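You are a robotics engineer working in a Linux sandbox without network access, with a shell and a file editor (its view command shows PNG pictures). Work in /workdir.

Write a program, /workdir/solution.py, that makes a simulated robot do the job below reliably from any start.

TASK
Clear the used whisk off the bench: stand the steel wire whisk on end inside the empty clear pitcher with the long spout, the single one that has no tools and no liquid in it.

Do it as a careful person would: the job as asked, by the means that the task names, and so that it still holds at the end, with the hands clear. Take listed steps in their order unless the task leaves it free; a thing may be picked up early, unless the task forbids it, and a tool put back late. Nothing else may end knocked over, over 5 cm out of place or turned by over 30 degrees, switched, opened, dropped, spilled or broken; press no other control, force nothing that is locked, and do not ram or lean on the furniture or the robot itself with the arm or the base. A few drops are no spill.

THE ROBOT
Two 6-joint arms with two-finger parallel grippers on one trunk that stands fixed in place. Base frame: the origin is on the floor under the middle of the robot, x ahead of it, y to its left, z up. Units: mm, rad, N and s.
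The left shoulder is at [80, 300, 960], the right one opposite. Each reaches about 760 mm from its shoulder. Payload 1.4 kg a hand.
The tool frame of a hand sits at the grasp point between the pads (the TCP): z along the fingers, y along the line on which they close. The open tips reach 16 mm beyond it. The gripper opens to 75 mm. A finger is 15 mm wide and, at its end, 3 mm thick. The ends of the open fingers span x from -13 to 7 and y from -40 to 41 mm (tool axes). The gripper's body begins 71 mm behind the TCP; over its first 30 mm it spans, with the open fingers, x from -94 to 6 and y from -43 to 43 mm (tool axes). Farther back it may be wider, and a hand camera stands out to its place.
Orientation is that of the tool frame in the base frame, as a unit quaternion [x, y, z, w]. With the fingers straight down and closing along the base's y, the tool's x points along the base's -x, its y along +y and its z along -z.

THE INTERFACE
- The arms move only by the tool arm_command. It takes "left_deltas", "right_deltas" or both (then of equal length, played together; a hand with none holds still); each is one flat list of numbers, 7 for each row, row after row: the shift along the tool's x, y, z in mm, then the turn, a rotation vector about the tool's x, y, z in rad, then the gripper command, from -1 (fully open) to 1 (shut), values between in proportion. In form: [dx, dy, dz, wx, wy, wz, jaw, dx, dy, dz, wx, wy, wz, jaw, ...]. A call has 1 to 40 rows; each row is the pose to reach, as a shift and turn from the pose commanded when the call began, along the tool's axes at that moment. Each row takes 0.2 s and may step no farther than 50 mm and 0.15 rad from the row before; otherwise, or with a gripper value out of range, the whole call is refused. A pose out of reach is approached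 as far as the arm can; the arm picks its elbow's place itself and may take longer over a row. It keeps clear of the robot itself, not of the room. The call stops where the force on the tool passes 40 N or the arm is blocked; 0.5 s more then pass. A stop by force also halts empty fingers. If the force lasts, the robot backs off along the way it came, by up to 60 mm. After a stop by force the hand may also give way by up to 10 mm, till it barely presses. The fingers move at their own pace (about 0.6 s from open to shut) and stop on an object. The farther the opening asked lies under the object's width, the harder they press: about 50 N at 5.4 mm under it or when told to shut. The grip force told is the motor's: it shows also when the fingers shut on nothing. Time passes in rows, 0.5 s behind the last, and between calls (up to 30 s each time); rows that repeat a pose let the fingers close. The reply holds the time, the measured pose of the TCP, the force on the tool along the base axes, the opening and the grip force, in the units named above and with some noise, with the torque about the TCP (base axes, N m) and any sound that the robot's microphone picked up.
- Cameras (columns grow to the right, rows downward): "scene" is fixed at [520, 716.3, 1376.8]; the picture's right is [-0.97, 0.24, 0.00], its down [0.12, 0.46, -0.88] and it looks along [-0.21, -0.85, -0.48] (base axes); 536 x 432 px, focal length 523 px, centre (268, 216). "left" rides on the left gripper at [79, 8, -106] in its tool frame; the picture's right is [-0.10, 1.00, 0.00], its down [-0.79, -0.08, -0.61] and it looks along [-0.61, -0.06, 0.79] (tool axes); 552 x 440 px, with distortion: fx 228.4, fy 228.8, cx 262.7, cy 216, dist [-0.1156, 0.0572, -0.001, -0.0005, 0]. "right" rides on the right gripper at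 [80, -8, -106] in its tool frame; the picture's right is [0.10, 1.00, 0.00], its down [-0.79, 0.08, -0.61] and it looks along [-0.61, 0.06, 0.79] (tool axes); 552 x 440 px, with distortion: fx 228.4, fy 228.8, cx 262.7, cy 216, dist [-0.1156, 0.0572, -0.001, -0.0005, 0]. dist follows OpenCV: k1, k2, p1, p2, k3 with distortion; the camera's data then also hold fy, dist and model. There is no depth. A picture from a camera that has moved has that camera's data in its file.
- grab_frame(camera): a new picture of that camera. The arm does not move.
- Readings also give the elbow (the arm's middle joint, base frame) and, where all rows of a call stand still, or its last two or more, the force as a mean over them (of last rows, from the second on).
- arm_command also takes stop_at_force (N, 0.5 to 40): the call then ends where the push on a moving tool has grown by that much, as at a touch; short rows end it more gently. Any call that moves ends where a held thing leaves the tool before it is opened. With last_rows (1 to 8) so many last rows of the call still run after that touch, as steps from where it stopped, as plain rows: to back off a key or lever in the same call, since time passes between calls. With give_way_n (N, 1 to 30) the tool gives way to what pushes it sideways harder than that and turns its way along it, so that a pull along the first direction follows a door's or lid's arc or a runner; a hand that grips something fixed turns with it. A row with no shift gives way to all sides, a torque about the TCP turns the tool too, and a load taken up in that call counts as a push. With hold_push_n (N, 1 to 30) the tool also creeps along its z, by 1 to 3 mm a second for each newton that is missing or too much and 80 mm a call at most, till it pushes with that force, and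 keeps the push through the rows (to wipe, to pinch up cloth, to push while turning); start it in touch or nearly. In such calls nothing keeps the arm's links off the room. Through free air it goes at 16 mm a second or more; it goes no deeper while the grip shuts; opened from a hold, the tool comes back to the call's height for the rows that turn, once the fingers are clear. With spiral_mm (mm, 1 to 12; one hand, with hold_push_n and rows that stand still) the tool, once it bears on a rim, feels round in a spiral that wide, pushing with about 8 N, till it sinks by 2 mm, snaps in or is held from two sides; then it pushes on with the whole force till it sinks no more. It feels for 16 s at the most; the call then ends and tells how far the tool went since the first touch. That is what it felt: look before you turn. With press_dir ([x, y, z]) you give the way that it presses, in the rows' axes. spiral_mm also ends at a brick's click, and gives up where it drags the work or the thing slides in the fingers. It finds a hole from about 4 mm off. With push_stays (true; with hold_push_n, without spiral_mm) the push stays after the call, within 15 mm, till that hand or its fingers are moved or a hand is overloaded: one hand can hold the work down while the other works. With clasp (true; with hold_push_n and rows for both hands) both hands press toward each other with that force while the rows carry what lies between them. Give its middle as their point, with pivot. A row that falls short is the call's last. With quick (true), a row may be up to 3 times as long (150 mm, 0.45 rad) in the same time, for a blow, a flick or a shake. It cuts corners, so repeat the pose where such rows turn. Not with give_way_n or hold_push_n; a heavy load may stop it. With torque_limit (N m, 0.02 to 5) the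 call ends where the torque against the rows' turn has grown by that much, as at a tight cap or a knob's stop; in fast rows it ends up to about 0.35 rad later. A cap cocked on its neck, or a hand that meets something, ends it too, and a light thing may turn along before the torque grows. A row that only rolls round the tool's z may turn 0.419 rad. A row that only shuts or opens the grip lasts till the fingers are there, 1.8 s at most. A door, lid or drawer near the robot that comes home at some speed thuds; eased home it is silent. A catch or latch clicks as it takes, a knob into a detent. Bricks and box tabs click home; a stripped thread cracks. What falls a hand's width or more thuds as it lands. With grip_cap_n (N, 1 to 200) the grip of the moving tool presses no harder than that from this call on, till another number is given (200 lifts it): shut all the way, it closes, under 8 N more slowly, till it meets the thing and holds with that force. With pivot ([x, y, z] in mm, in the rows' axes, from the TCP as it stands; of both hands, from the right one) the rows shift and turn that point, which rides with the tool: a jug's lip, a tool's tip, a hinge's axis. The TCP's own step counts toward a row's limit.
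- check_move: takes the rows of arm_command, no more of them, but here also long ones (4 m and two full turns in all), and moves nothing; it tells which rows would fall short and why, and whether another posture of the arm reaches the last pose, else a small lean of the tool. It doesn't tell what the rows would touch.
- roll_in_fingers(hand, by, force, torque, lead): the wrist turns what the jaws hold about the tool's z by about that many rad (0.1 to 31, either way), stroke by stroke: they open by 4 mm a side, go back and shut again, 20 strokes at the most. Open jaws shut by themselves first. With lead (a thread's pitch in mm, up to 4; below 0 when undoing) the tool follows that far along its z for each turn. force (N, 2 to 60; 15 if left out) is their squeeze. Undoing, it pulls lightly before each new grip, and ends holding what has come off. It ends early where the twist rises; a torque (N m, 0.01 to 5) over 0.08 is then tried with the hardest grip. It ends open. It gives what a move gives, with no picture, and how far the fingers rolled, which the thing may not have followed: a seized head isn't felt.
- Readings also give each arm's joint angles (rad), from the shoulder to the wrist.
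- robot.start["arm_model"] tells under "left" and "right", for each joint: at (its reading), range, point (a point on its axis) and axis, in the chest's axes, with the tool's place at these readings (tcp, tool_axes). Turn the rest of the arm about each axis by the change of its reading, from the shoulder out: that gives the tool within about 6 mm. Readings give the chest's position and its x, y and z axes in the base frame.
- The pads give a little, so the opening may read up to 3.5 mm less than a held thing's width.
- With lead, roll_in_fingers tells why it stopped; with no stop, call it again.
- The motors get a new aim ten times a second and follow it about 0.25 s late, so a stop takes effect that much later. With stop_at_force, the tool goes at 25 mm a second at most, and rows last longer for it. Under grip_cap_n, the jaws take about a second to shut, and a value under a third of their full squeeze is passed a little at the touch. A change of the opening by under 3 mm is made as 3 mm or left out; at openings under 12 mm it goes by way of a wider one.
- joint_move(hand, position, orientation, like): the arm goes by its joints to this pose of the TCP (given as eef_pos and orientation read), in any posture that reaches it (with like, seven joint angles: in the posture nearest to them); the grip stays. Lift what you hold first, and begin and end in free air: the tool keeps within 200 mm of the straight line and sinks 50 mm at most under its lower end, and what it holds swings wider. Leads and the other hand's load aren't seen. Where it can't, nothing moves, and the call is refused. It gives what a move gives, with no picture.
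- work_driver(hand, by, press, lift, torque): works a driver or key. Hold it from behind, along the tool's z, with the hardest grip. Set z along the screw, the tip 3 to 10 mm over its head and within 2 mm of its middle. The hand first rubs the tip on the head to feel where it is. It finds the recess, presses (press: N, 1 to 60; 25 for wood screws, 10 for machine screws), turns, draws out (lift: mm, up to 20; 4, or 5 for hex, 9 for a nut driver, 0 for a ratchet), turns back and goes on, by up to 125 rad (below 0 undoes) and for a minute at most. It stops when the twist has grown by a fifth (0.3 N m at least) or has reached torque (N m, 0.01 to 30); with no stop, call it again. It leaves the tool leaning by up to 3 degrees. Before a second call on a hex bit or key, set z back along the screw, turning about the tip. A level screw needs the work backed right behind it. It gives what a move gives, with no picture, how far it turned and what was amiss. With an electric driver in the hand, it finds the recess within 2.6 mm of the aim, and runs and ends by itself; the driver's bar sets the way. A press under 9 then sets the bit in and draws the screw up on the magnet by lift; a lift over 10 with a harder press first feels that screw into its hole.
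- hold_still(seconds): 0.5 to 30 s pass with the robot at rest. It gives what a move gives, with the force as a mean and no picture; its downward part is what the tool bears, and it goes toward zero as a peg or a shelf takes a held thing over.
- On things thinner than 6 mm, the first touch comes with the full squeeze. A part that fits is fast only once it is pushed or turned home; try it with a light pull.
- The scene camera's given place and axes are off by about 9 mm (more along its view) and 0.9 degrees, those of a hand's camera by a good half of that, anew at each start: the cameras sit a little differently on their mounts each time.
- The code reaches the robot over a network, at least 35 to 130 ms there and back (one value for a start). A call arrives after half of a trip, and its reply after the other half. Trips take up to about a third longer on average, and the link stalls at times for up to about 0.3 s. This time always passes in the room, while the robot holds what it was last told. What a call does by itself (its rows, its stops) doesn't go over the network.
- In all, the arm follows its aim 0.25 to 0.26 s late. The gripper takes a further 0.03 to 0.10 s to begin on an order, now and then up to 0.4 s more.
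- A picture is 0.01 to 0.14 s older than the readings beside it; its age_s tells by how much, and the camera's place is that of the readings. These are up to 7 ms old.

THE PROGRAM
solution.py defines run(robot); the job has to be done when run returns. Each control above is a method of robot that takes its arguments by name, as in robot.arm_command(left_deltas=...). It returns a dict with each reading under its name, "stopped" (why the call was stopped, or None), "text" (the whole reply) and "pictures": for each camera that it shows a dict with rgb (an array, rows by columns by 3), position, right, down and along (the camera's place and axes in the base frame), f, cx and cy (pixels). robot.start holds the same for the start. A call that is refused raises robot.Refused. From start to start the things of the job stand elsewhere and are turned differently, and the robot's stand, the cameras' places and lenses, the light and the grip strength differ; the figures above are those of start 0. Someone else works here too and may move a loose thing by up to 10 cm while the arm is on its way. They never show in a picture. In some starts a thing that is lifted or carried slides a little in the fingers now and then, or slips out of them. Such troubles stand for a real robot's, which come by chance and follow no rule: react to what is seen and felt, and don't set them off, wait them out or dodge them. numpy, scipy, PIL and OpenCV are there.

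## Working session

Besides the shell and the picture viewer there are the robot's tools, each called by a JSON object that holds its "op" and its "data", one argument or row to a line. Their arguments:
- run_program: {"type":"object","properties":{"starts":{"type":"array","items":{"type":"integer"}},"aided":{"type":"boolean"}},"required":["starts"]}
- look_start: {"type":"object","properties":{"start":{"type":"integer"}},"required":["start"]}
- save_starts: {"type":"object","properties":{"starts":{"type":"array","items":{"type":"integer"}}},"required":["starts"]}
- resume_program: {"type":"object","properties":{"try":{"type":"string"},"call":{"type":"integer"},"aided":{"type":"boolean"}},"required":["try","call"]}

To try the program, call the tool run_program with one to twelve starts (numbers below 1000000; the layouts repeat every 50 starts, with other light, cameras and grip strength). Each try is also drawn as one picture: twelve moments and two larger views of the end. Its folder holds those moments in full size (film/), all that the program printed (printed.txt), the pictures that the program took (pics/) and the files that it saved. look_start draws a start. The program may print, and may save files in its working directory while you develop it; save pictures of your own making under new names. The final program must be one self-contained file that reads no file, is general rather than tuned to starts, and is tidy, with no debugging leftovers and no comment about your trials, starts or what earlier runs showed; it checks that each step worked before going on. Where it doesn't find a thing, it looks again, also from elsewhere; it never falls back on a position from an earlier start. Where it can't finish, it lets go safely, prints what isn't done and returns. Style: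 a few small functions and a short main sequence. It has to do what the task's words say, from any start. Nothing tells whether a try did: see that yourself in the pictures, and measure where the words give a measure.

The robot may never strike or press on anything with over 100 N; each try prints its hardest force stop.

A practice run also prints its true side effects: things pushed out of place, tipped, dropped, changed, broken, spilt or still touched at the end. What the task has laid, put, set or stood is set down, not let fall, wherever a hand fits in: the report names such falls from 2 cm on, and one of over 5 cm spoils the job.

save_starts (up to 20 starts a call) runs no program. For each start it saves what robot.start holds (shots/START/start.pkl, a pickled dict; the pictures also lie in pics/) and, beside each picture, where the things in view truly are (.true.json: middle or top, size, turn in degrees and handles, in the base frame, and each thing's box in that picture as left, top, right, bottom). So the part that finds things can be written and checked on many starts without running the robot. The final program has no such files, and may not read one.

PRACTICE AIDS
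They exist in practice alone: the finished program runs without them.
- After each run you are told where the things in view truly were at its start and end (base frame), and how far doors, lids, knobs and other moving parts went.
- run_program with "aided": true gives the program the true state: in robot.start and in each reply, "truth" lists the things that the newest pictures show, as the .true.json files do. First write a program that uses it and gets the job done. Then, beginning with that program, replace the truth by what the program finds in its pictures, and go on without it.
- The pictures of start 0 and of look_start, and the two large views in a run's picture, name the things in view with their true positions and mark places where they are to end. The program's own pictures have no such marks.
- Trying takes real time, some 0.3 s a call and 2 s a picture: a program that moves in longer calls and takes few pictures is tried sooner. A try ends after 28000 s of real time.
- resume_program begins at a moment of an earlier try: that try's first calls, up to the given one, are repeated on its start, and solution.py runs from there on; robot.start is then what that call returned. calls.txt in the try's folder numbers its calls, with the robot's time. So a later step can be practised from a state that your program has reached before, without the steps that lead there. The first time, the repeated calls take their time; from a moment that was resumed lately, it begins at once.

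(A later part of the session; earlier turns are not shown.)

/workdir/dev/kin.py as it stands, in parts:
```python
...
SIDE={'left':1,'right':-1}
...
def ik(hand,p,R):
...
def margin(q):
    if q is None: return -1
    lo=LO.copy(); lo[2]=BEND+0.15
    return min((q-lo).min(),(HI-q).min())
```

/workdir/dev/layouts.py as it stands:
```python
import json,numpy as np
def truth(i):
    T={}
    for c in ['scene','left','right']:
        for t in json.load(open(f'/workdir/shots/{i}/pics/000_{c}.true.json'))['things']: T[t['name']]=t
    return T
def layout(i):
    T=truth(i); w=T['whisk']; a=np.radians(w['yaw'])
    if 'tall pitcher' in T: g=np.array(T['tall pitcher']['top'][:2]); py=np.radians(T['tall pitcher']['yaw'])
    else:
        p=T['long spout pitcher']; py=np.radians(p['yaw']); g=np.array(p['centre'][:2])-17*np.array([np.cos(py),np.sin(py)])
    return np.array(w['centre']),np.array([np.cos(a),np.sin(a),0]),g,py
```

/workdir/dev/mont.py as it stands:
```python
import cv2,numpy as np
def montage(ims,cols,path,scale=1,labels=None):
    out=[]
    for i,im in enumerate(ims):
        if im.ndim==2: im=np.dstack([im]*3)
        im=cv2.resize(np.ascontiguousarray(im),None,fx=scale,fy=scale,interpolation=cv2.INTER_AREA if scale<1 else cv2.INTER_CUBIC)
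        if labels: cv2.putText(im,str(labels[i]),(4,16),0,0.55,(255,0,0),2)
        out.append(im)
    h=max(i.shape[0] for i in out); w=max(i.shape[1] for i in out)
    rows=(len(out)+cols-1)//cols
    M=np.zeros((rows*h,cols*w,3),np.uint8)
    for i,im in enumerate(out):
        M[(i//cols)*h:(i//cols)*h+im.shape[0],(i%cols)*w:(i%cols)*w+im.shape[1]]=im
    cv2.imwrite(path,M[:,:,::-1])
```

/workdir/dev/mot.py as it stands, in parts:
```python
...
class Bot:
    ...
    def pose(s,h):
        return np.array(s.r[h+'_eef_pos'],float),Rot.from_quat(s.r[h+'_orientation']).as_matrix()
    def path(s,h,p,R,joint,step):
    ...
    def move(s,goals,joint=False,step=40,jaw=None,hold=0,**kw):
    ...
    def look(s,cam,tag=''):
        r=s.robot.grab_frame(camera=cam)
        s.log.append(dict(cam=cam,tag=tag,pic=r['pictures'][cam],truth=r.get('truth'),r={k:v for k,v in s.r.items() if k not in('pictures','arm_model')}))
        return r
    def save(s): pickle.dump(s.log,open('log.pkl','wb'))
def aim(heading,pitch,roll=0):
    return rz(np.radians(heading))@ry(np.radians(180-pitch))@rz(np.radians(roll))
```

```bash
cd /workdir; ls runs/004_start0 runs/004_start0/pics; cat runs/004_start0/calls.txt | cut -c1-200; python3 -c "
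import sys;sys.path.insert(0,'dev')
from mont import *
import pickle
L=pickle.load(open('runs/004_start0/log.pkl','rb'))
montage([l['pic']['rgb'] for l in L],3,'view/a.png',1.15,list(range(9)))
"
```

```text
runs/004_start0:
calls.txt
film
film.png
log.pkl
pics
printed.txt
solution.py

runs/004_start0/pics:
000_left.json
000_left.png
000_right.json
000_right.png
000_scene.json
000_scene.png
003_left.json
003_left.png
004_right.json
004_right.png
007_left.json
007_left.png
008_right.json
008_right.png
010_left.json
010_left.png
011_right.json
011_right.png
013_left.json
013_left.png
014_right.json
014_right.png
015_scene.json
015_scene.png
1 1.3 s arm_command
2 3.5 s arm_command
3 3.7 s grab_frame
4 3.8 s grab_frame
5 5.2 s arm_command
6 5.3 s grab_frame
7 5.5 s grab_frame
8 7.1 s arm_command
9 7.3 s grab_frame
10 7.4 s grab_frame
11 9.4 s arm_command
12 9.5 s grab_frame
13 9.7 s grab_frame
14 9.8 s grab_frame
```

View /workdir/view/a.png

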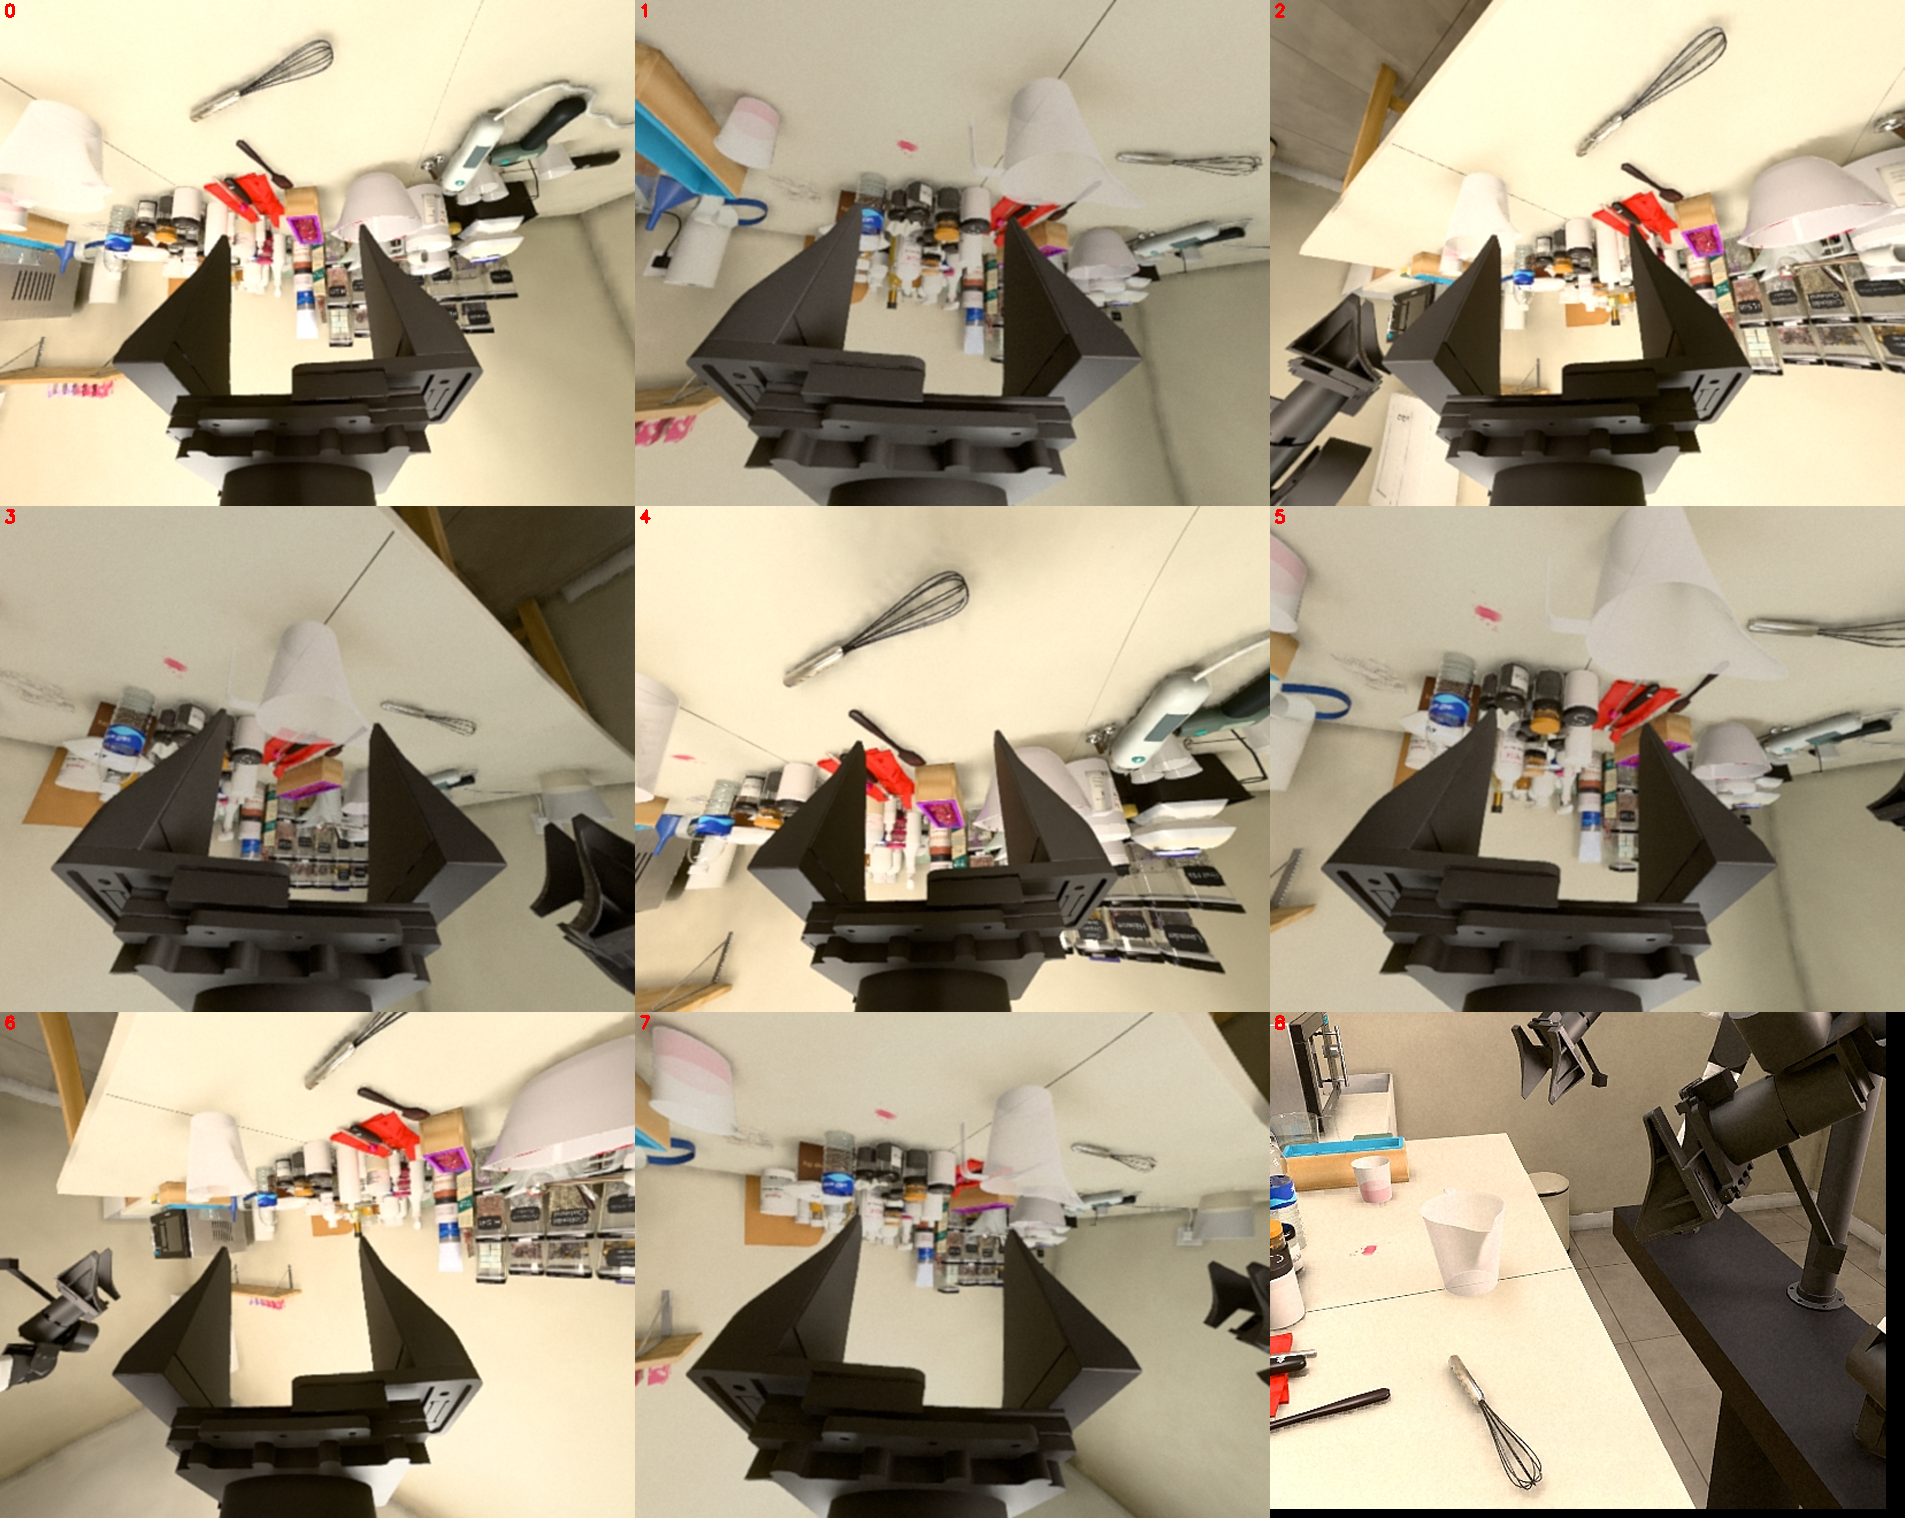

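```bash
cd /workdir; cat > dev/cam.py <<'E'
import numpy as np,cv2
def axes(c): return np.array([c['right'],c['down'],c['along']],float)
def project(c,P):
    X=(np.asarray(P,float)-c['position'])@axes(c).T
    x,y=X[...,0]/X[...,2],X[...,1]/X[...,2]
    if 'dist' in c:
        k1,k2,p1,p2,_=c['dist']; r=x*x+y*y; g=1+k1*r+k2*r*r
        x,y=x*g+2*p1*x*y+p2*(r+2*x*x),y*g+p1*(r+2*y*y)+2*p2*x*y
    return np.stack([c['f']*x+c['cx'],c.get('fy',c['f'])*y+c['cy']],-1)
def rays(c,uv):
    K=np.array([[c['f'],0,c['cx']],[0,c.get('fy',c['f']),c['cy']],[0,0,1]])
    n=cv2.undistortPoints(np.asarray(uv,float).reshape(-1,1,2),K,np.asarray(c.get('dist',np.zeros(5)),float)).reshape(-1,2)
    d=np.c_[n,np.ones(len(n))]@axes(c); return d/np.linalg.norm(d,axis=1,keepdims=True)
def onplane(c,uv,z):
    d=rays(c,uv); return c['position']+d*((z-c['position'][2])/d[:,2])[:,None]
def draw(im,c,P,col=(255,0,0),k=1,off=(0,0)):
    uv=(project(c,P)-off+0.5)*k-0.5
    if np.abs(uv).max()<2e4: cv2.polylines(im,[np.round(uv*8).astype(np.int32)],False,col,1,cv2.LINE_AA,3)
def circle(c,r,z,n=60):
    a=np.linspace(0,2*np.pi,n); return np.c_[c[0]+r*np.cos(a),c[1]+r*np.sin(a),np.full(n,z)]
E
python3 -c "
import sys;sys.path.insert(0,'dev')
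from mont import *
from cam import *
from layouts import *
import pickle
L=pickle.load(open('runs/004_start0/log.pkl','rb'))
c0,h,g,py=layout(0)
ims=[]
for l in L:
    c=l['pic'];im=c['rgb'].copy()
    draw(im,c,[c0+h*116,c0-h*116]);draw(im,c,circle(g,60,1048));draw(im,c,circle(g,38,900))
    ims.append(im[:260] if l['cam']!='scene' else im[170:430])
montage(ims,3,'view/a.png',1.15,list(range(9)))
ims=[]
for i in [3,4,7,9,11,40,41,21,24,32,37,39]:
    c=pickle.load(open(f'shots/{i}/start.pkl','rb'))['pictures']['scene'];c0,h,g,py=layout(i)
    u,v=project(c,[g[0]+17*np.cos(py),g[1]+17*np.sin(py),975]).astype(int)
    im=cv2.copyMakeBorder(c['rgb'],120,120,120,120,0)[v+20:v+220,u+10:u+230]
    ims.append(im)
montage(ims,4,'view/b.png',2.2)
"
```

```text
(no output)
```

View /workdir/view/a.png

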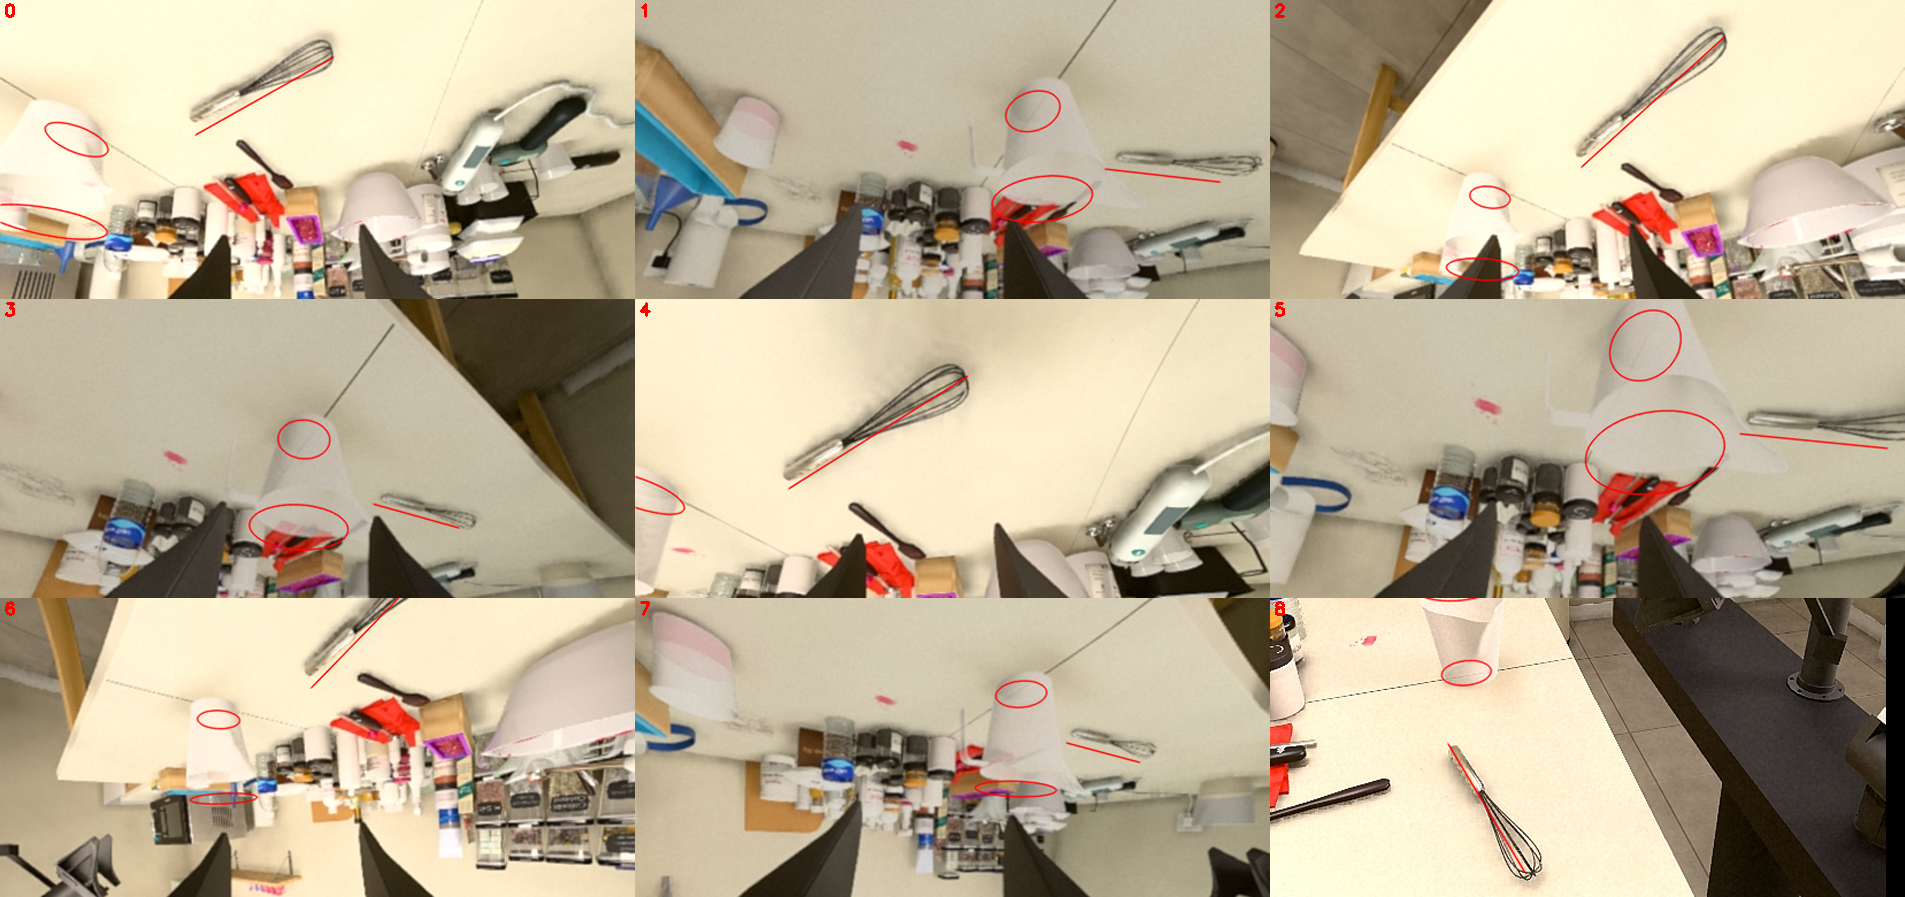

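View /workdir/view/b.png

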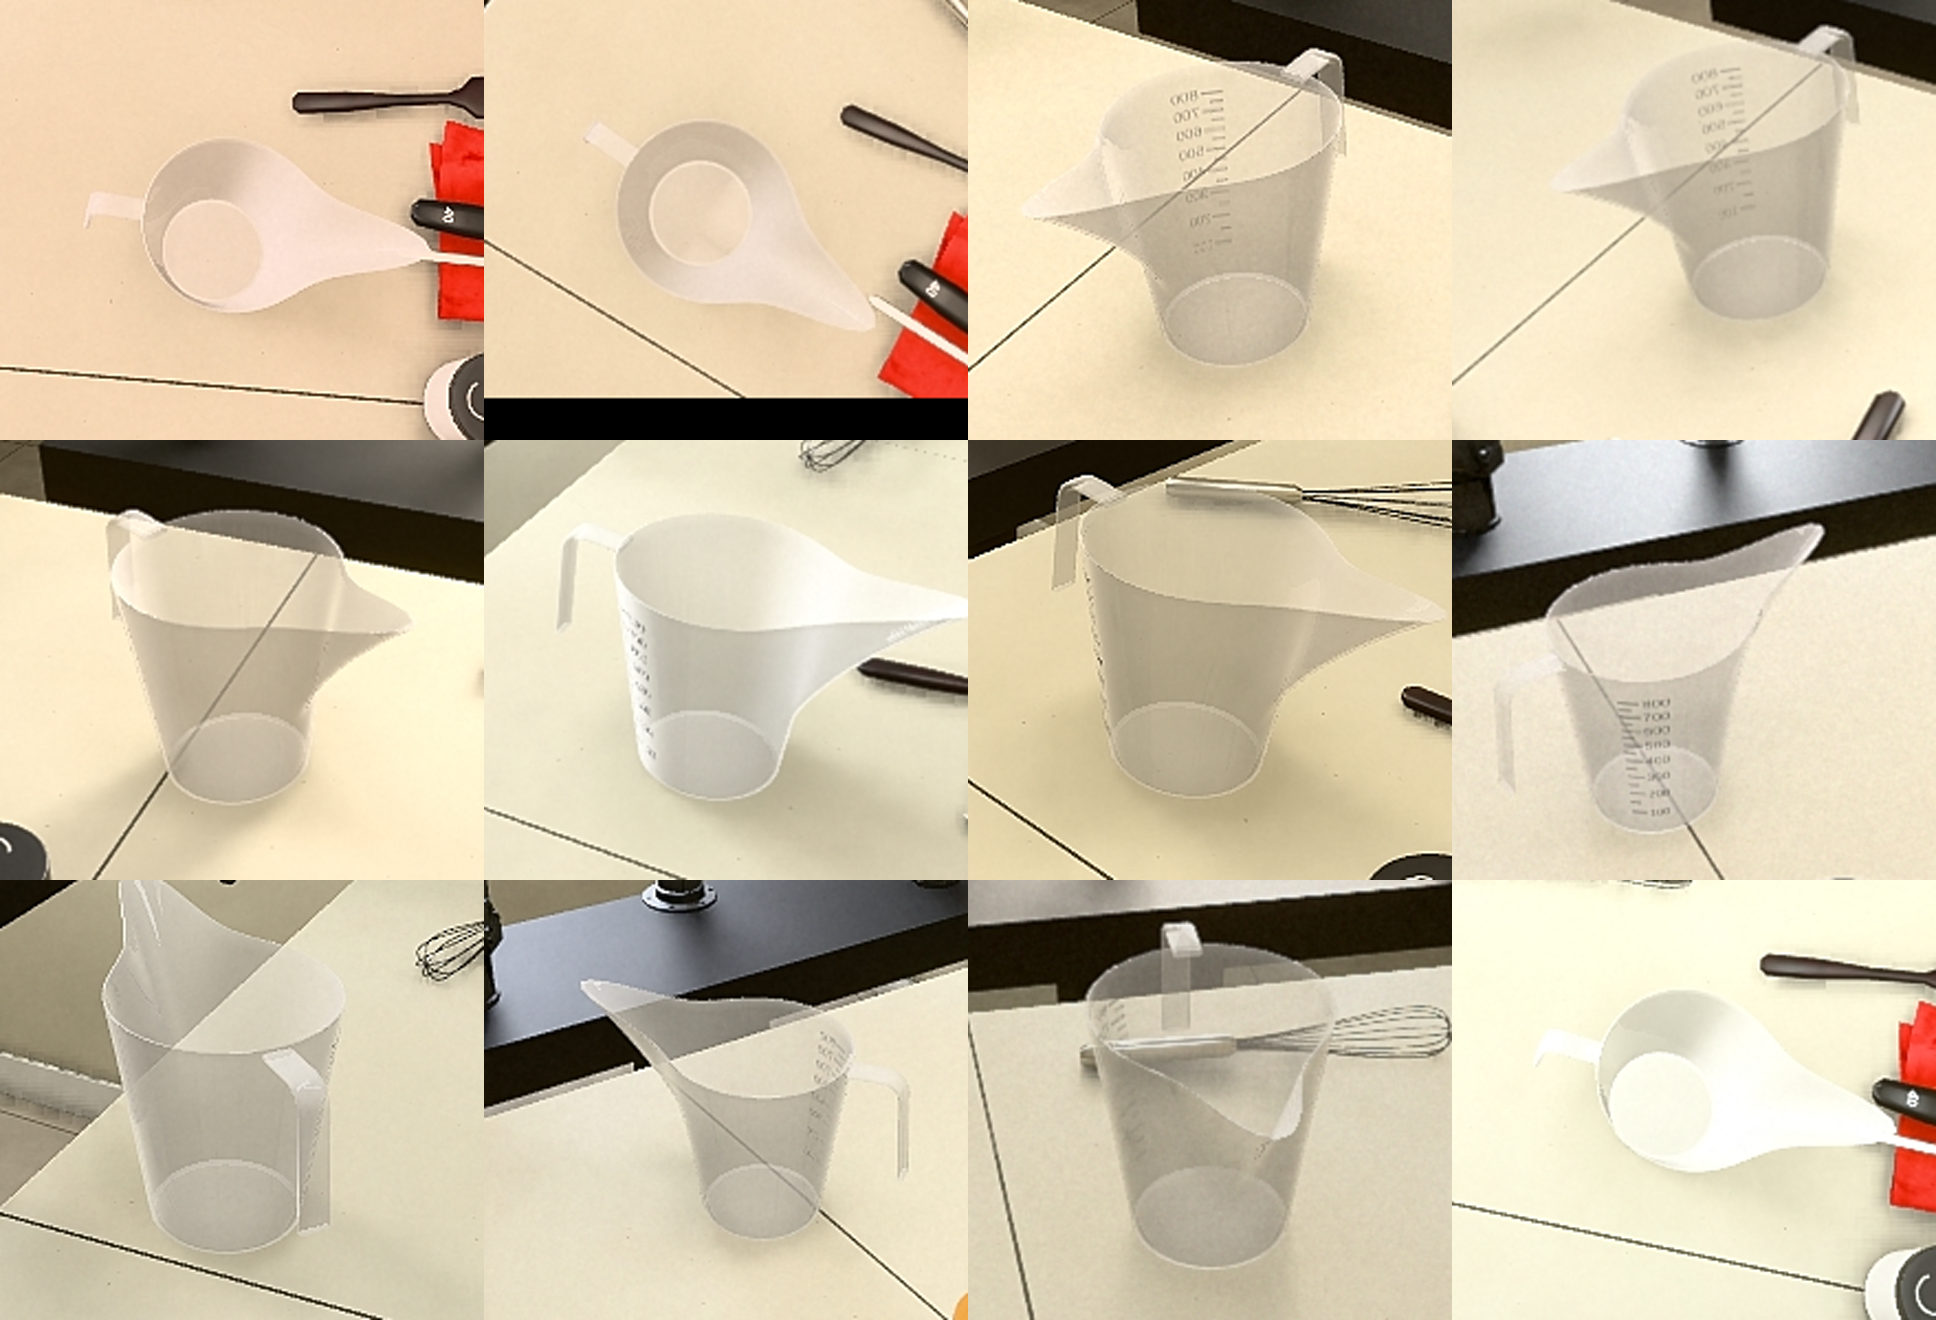

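```bash
cd /workdir; cat > dev/grip_view.py <<'E'
import sys;sys.path.insert(0,'dev')
from mont import *
from cam import *
from kin import *
import pickle
ims=[]
for i,h in [(8,'left'),(15,'left'),(6,'right'),(3,'left'),(37,'left'),(1,'right')]:
    s=pickle.load(open(f'shots/{i}/start.pkl','rb'));c=s['pictures']['scene']
    p=np.array(s[h+'_eef_pos']);R=Rot.from_quat(s[h+'_orientation']).as_matrix()
    ax=(0,2) if i in(8,15,6,3) else (1,2)
    a=np.arange(-200,150,0.55);b=np.arange(-330,50,0.55)
    A,B=np.meshgrid(a,b);X=np.zeros(A.shape+(3,));X[...,ax[0]]=A;X[...,2]=B
    if ax[0]==1: X[...,0]=-44
    uv=project(c,p+X@R.T).astype(np.float32)
    im=cv2.remap(c['rgb'],uv[...,0],uv[...,1],cv2.INTER_CUBIC)
    im=(255*(im/255.)**0.6).astype(np.uint8)
    for x in range(-200,150,50):
        k=int((x+200)/0.55);cv2.line(im,(k,0),(k,700),(255,0,0) if x==0 else (0,160,255),1);cv2.putText(im,str(x),(k,680),0,0.45,(255,0,0))
    for z in range(-300,50,50):
        k=int((z+330)/0.55);cv2.line(im,(0,k),(700,k),(255,0,0) if z==0 else (0,160,255),1);cv2.putText(im,str(z),(0,k),0,0.45,(255,0,0))
    ims.append(im)
montage(ims,3,'view/a.png',1)
E
python3 dev/grip_view.py
```

```text
(no output)
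```

View /workdir/view/a.png

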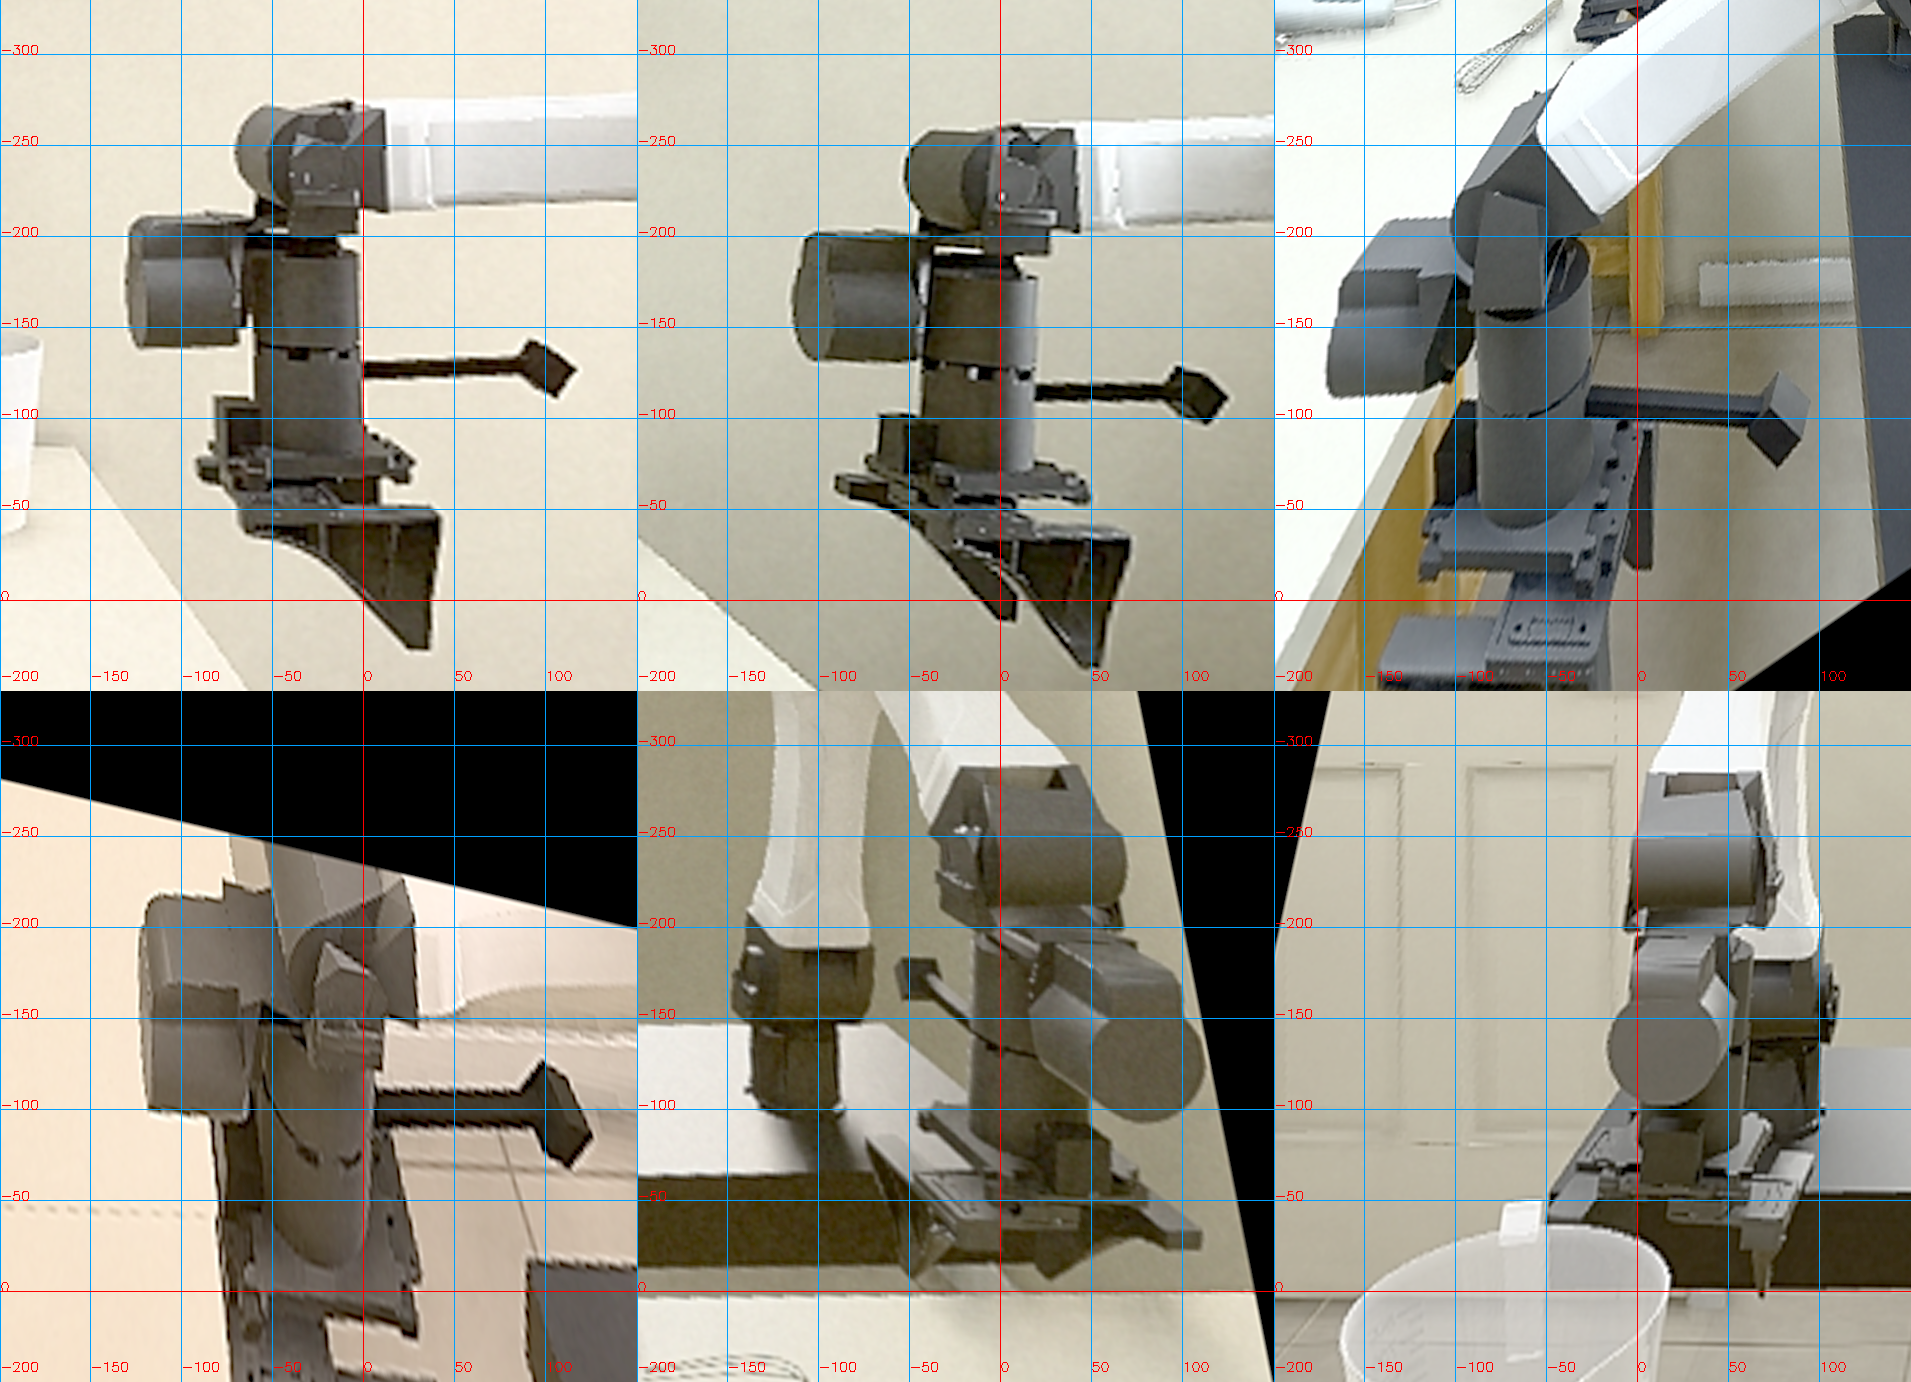

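```bash
cd /workdir; cat > dev/exp2.py <<'E'
up=np.array([0,0,1.])
def graspR(u,al,sg,be=0):
    z=-up*np.cos(al)+u*np.sin(al); x=sg*(u*np.cos(al)+up*np.sin(al)); R=np.column_stack([x,np.cross(z,x),z])
    return Rot.from_rotvec(u*be).as_matrix()@R
def tr(r,name):
    return next((t for t in r['truth'] if t['name']==name),None)
def jawfor(w): return 1-2*w/75
def run(robot):
    b=Bot(robot)
    g={}
    for h in SIDE:
        p,R=b.pose(h); g[h]=(np.array([p[0]-10,p[1],1020]),R)
    b.move(g)
    w=tr(robot.start,'whisk'); c=np.array(w['centre']); a=np.radians(w['yaw']); u=-np.array([np.cos(a),np.sin(a),0])
    gp=c-u*45; gp[2]=916
    best=None
    for sg in (1,-1):
        for al in range(-40,41,5):
            if al*sg>25: continue
            for be in range(-40,41,5):
                R=graspR(u,np.radians(al),sg,np.radians(be))
                m=min(margin(ik('left',gp-[0,0,8],R)),margin(ik('left',gp-R[:,2]*70,R)))
                if m<0.05: continue
                cost=abs(be)*2+abs(al)*0.5-50*min(m,0.3)
                if best is None or cost<best[0]: best=(cost,sg,al,be,R)
    print(best[:4]); R=best[4]; h='left'
    pre=gp-R[:,2]*70
    b.move({h:(np.array([380,280,1100.]),aim(-10,25))},joint=True)
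    b.move({h:(pre,R)},joint=True,jaw=jawfor(55))
    b.look(h,'pre')
    b.move({h:(gp-R[:,2]*30,R)},step=15)
    b.move({h:(gp+[0,0,20],R)},step=15)
    for k in range(1,10):
        b.move({h:(gp+[0,0,20-4*k],R)},step=15)
        if b.r[h+'_contact_force'][2]>14: break
    b.look(h,'down');b.look('scene','down')
    b.move({h:b.cmd[h]},jaw=1,hold=3)
    print(tr(b.r,'whisk'))
    b.look(h,'shut')
    b.move({h:(pre,R)},step=15)
    b.look(h,'lift');r=b.look('scene','lift');print(tr(r,'whisk'))
    for p,RR in [([450,250,1100],aim(-10,30)),([450,250,1100],aim(-10,30,60)),([450,250,1100],aim(-10,30,-60)),([450,250,1200],aim(-10,70,0)),([550,250,1200],aim(-10,90,0)),([550,250,1100],aim(-40,60,0)),([450,250,1100],aim(-10,30))]:
        b.move({h:(np.array(p,float),RR)},joint=True)
        t=tr(b.r,'whisk');print(t)
        pm,Rm=b.pose(h); print('   in tool',Rm.T@(t['centre']-pm))
    b.look('scene');b.look(h)
    b.move({h:(pre,R)},joint=True)
    b.move({h:(gp+[0,0,3],R)},step=15)
    b.move({h:b.cmd[h]},jaw=jawfor(50),hold=3)
    b.move({h:(pre,R)},step=15)
    b.save()
E
cat dev/kin.py dev/mot.py dev/exp2.py > solution.py
```

```text
(no output)
```

{"op": "run_program", "data": {
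  "starts": [0,7],
  "aided": true
}}

```text
start 0: the program ran to its end; ended at 45 s after 35 calls; force stops 0; side effects: none; picture: runs/005_start0/film.png
truly, at the start (base frame, mm): whisk middle [501.0, 196.0, 912.0], turned -75.0 degrees; tall pitcher top [493.0, -110.0, 904.0], turned 100.0 degrees; colour cup middle [650.0, -510.0, 939.0], turned -90.0 degrees; long spout pitcher middle [490.0, -93.0, 974.0], turned 100.0 degrees
truly, at the end (base frame, mm): whisk middle [514.0, 201.0, 912.0], turned -78.0 degrees; tall pitcher top [493.0, -110.0, 904.0], turned 100.0 degrees; black spatula middle [709.0, 147.0, 905.0], turned 11.0 degrees; long spout pitcher middle [490.0, -93.0, 974.0], turned 100.0 degrees; batter scoop middle [828.0, 51.0, 914.0], turned -1.0 degrees; pink ball tool middle [783.0, 25.0, 917.0], turned 2.0 degrees; jar lid middle [764.0, -85.0, 983.0], turned -90.0 degrees; sugar jar middle [764.0, -85.0, 943.0], turned -90.0 degrees; red cloth middle [856.0, 54.0, 906.0], its own corners [[721.0, 113.0, 902.0], [733.0, 133.0, 902.0], [966.0, 95.0, 947.0], [974.0, 125.0, 902.0]], 48% lying open; batter bowl middle [847.0, 389.0, 962.0], turned -96.0 degrees; brown measuring spoon middle [811.0, 500.0, 908.0], turned -154.0 degrees; jar lid middle [776.0, -148.0, 973.0], turned 80.0 degrees; colour cup middle [650.0, -510.0, 939.0], turned -90.0 degrees; gold mica jar middle [775.0, -149.0, 995.0], turned -90.0 degrees; lotion base bottle middle [861.0, -55.0, 981.0], turned 0.0 degrees; umber oxide jar middle [776.0, -148.0, 938.0], turned 80.0 degrees
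truly, parts that move: scoop release wire turns from 0 (shut) to 2 (open) degrees: -0 at the start, -0 to -0 on the way, -0 at the end
w': -73.0, 'tilt': 19, 'foot_top_z': [939.0, 994.0]}
t 22.4 left at [ 451.6  247.4 1094.1] err [ 1.6 -2.6 -5.9] [-0.15  1.05 -0.64] F [-0.2, -0.4, -2.9] w 13.5 49.5 []
{'name': 'whisk', 'centre': [402.0, 250.0, 1096.0], 'size': [233.0, 32.0, 32.0], 'yaw': -10.0, 'tilt': 21, 'foot_top_z': [1070.0, 1122.0]}
   in tool [ 42.15  -6.61 -25.49]
t 24.8 left at [ 450.6  248.4 1095.6] err [ 0.6 -1.6 -4.4] [-0.46  1.06  0.45] F [1.2, 0.6, 0.0] w 13.5 50.3 []
{'name': 'whisk', 'centre': [422.0, 285.0, 1108.0], 'size': [233.0, 32.0, 32.0], 'yaw': -56.0, 'tilt': 15, 'foot_top_z': [1063.0, 1152.0]}
   in tool [ 38.92  -4.99 -27.77]
t 29.0 left at [ 447.9  250.7 1097.5] err [-2.1  0.7 -2.5] [ 0.62  0.47 -0.49] F [-3.7, 0.2, -4.4] w 13.5 49.6 []
{'name': 'whisk', 'centre': [410.0, 218.0, 1113.0], 'size': [233.0, 32.0, 32.0], 'yaw': 38.0, 'tilt': 50, 'foot_top_z': [1061.0, 1164.0]}
   in tool [ 43.44  -2.59 -29.19]
t 31.6 left at [ 451.6  250.7 1196. ] err [ 1.6  0.7 -4. ] [-0.08  1.19  0.06] F [0.9, 0.8, 0.6] w 13.5 49.9 []
{'name': 'whisk', 'centre': [408.0, 254.0, 1177.0], 'size': [233.0, 32.0, 32.0], 'yaw': -9.0, 'tilt': 42, 'foot_top_z': [1090.0, 1264.0]}
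   in tool [ 33.45  -4.17 -33.72]
t 33.0 left at [ 551.6  249.4 1201.1] err [ 1.6 -0.6  1.1] [ 0.2   0.47 -0.07] F [-1.9, -1.3, 1.1] w 13.5 50.3 []
{'name': 'whisk', 'centre': [518.0, 249.0, 1174.0], 'size': [233.0, 32.0, 32.0], 'yaw': -10.0, 'tilt': 60, 'foot_top_z': [1064.0, 1284.0]}
   in tool [ 27.37  -6.32 -32.78]
t 35.0 left at [ 547.9  248.9 1097.1] err [-2.1 -1.1 -2.9] [0.14 0.34 0.48] F [-7.5, -1.9, -5.4] w 13.5 50.3 []
{'name': 'whisk', 'centre': [510.0, 273.0, 1081.0], 'size': [233.0, 32.0, 32.0], 'yaw': -40.0, 'tilt': 33, 'foot_top_z': [1009.0, 1152.0]}
   in tool [ 36.42  -5.5  -30.32]
t 37.2 left at [ 452.3  250.2 1093.7] err [ 2.3  0.2 -6.3] [-0.14  1.19 -0.16] F [3.1, 1.1, 0.3] w 13.5 49.9 []
{'name': 'whisk', 'centre': [403.0, 255.0, 1096.0], 'size': [233.0, 32.0, 32.0], 'yaw': -9.0, 'tilt': 21, 'foot_top_z': [1070.0, 1122.0]}
   in tool [ 42.14  -3.98 -25.82]
t 40.0 left at [502.4 187.7 979.5] err [-1.19  1.36  2.88] [ 0.07 -0.18  0.62] F [-6.7, 2.2, -1.9] w 13.5 50.4 []
t 41.6 left at [513.3 152.3 924. ] err [ 0.65 -0.23  5.  ] [-0.62 -0.54 -0.07] F [4.1, 0.5, 2.0] w 13.5 49.7 []
t 43.2 left at [513.2 152.4 922.9] err [ 0.55 -0.13  3.9 ] [-0.53 -0.47 -0.17] F [1.2, 1.4, 1.9] w 50.4 0.1 []
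t 44.9 left at [502.4 187.3 967.5] err [-1.19  0.96 -9.12] [0.59 1.09 0.05] F [-3.4, -0.7, -2.7] w 50.4 0.1 []

start 7: the program ran to its end; ended at 39 s after 35 calls; force stops 0; side effects: none; picture: runs/005_start7/film.png
truly, at the start (base frame, mm): whisk middle [455.0, 177.0, 912.0], turned 166.0 degrees; tall pitcher top [560.0, 0.0, 904.0], turned 0.0 degrees; long spout pitcher middle [577.0, 0.0, 974.0], turned 0.0 degrees; colour cup middle [650.0, -510.0, 939.0], turned -90.0 degrees; black spatula middle [709.0, 147.0, 905.0], turned 11.0 degrees
truly, at the end (base frame, mm): whisk middle [451.0, 178.0, 912.0], turned 168.0 degrees; tall pitcher top [560.0, 0.0, 904.0], turned 0.0 degrees; long spout pitcher middle [577.0, 0.0, 974.0], turned 0.0 degrees; black spatula middle [709.0, 147.0, 905.0], turned 11.0 degrees; batter scoop middle [828.0, 51.0, 914.0], turned -1.0 degrees; colour cup middle [650.0, -510.0, 939.0], turned -90.0 degrees
truly, parts that move: blender button slides from 0 (shut) to 2 (open) mm: -0 at the start, -0 to -0 on the way, -0 at the end
 'tilt': 23, 'foot_top_z': [947.0, 993.0]}
t 18.0 left at [ 447.9  250.2 1092.2] err [-2.1  0.2 -7.8] [0.25 1.26 0.18] F [-6.0, 0.2, -7.0] w 13.3 59.0 []
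{'name': 'whisk', 'centre': [487.0, 243.0, 1101.0], 'size': [233.0, 32.0, 32.0], 'yaw': 172.0, 'tilt': 29, 'foot_top_z': [1044.0, 1158.0]}
   in tool [-39.09  -0.42  11.38]
t 20.6 left at [ 450.4  250.3 1095. ] err [ 0.4  0.3 -5. ] [-0.22  1.23  0.07] F [-1.5, 0.9, -2.6] w 13.3 59.1 []
{'name': 'whisk', 'centre': [467.0, 213.0, 1094.0], 'size': [233.0, 32.0, 32.0], 'yaw': 114.0, 'tilt': 48, 'foot_top_z': [1062.0, 1127.0]}
   in tool [-39.01  -0.18  12.08]
t 24.6 left at [ 446.8  249.4 1098.3] err [-3.2 -0.6 -1.7] [ 0.28  0.57 -0.43] F [-0.8, -0.2, -0.6] w 13.3 59.4 []
{'name': 'whisk', 'centre': [475.0, 281.0, 1097.0], 'size': [233.0, 32.0, 32.0], 'yaw': -130.0, 'tilt': 6, 'foot_top_z': [1069.0, 1125.0]}
   in tool [-40.58   2.08  12.03]
t 27.4 left at [ 450.2  249.4 1194.9] err [ 0.2 -0.6 -5.1] [-0.13  1.45  0.16] F [3.7, 0.3, 4.8] w 13.3 59.5 []
{'name': 'whisk', 'centre': [474.0, 247.0, 1229.0], 'size': [233.0, 32.0, 32.0], 'yaw': 175.0, 'tilt': 60, 'foot_top_z': [1119.0, 1339.0]}
   in tool [-40.47   1.48   9.76]
t 28.8 left at [ 549.2  249.1 1202.2] err [-0.8 -0.9  2.2] [ 0.12  0.48 -0.15] F [-0.4, -1.0, 2.3] w 13.3 58.8 []
{'name': 'whisk', 'centre': [560.0, 246.0, 1245.0], 'size': [233.0, 32.0, 32.0], 'yaw': -178.0, 'tilt': 79, 'foot_top_z': [1127.0, 1363.0]}
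   in tool [-42.9   -1.12  10.81]
t 30.8 left at [ 547.2  248.9 1097.6] err [-2.8 -1.1 -2.4] [-0.16  0.39  0.28] F [-7.3, -2.5, -5.0] w 13.3 58.7 []
{'name': 'whisk', 'centre': [571.0, 228.0, 1125.0], 'size': [233.0, 32.0, 32.0], 'yaw': 144.0, 'tilt': 52, 'foot_top_z': [1024.0, 1226.0]}
   in tool [-39.6   -1.05  13.59]
t 32.7 left at [ 451.9  251.1 1093.1] err [ 1.9  1.1 -6.9] [-0.14  0.93 -0.28] F [6.4, -1.0, 2.2] w 13.3 59.4 []
{'name': 'whisk', 'centre': [492.0, 245.0, 1101.0], 'size': [233.0, 32.0, 32.0], 'yaw': 172.0, 'tilt': 29, 'foot_top_z': [1044.0, 1159.0]}
   in tool [-39.27   1.11  12.81]
t 34.4 left at [397.9 190.9 989.3] err [-1.64  0.07  4.36] [-0.36  0.1  -0.21] F [-5.8, 2.6, -2.6] w 13.3 58.9 []
t 35.9 left at [409.8 187.2 923.8] err [-1.54 -0.69  4.8 ] [-0.52 -0.11  0.01] F [0.2, 0.1, 2.4] w 13.3 59.3 []
t 37.7 left at [409.8 187.2 923. ] err [-1.54 -0.69  4.  ] [-0.48  0.12 -0.11] F [-1.5, 1.1, 0.0] w 50.0 0.1 []
t 39.3 left at [398.1 190.4 977.6] err [-1.44 -0.43 -7.34] [-0.13  1.12 -0.09] F [-0.1, 0.0, -3.9] w 50.0 0.1 []
```

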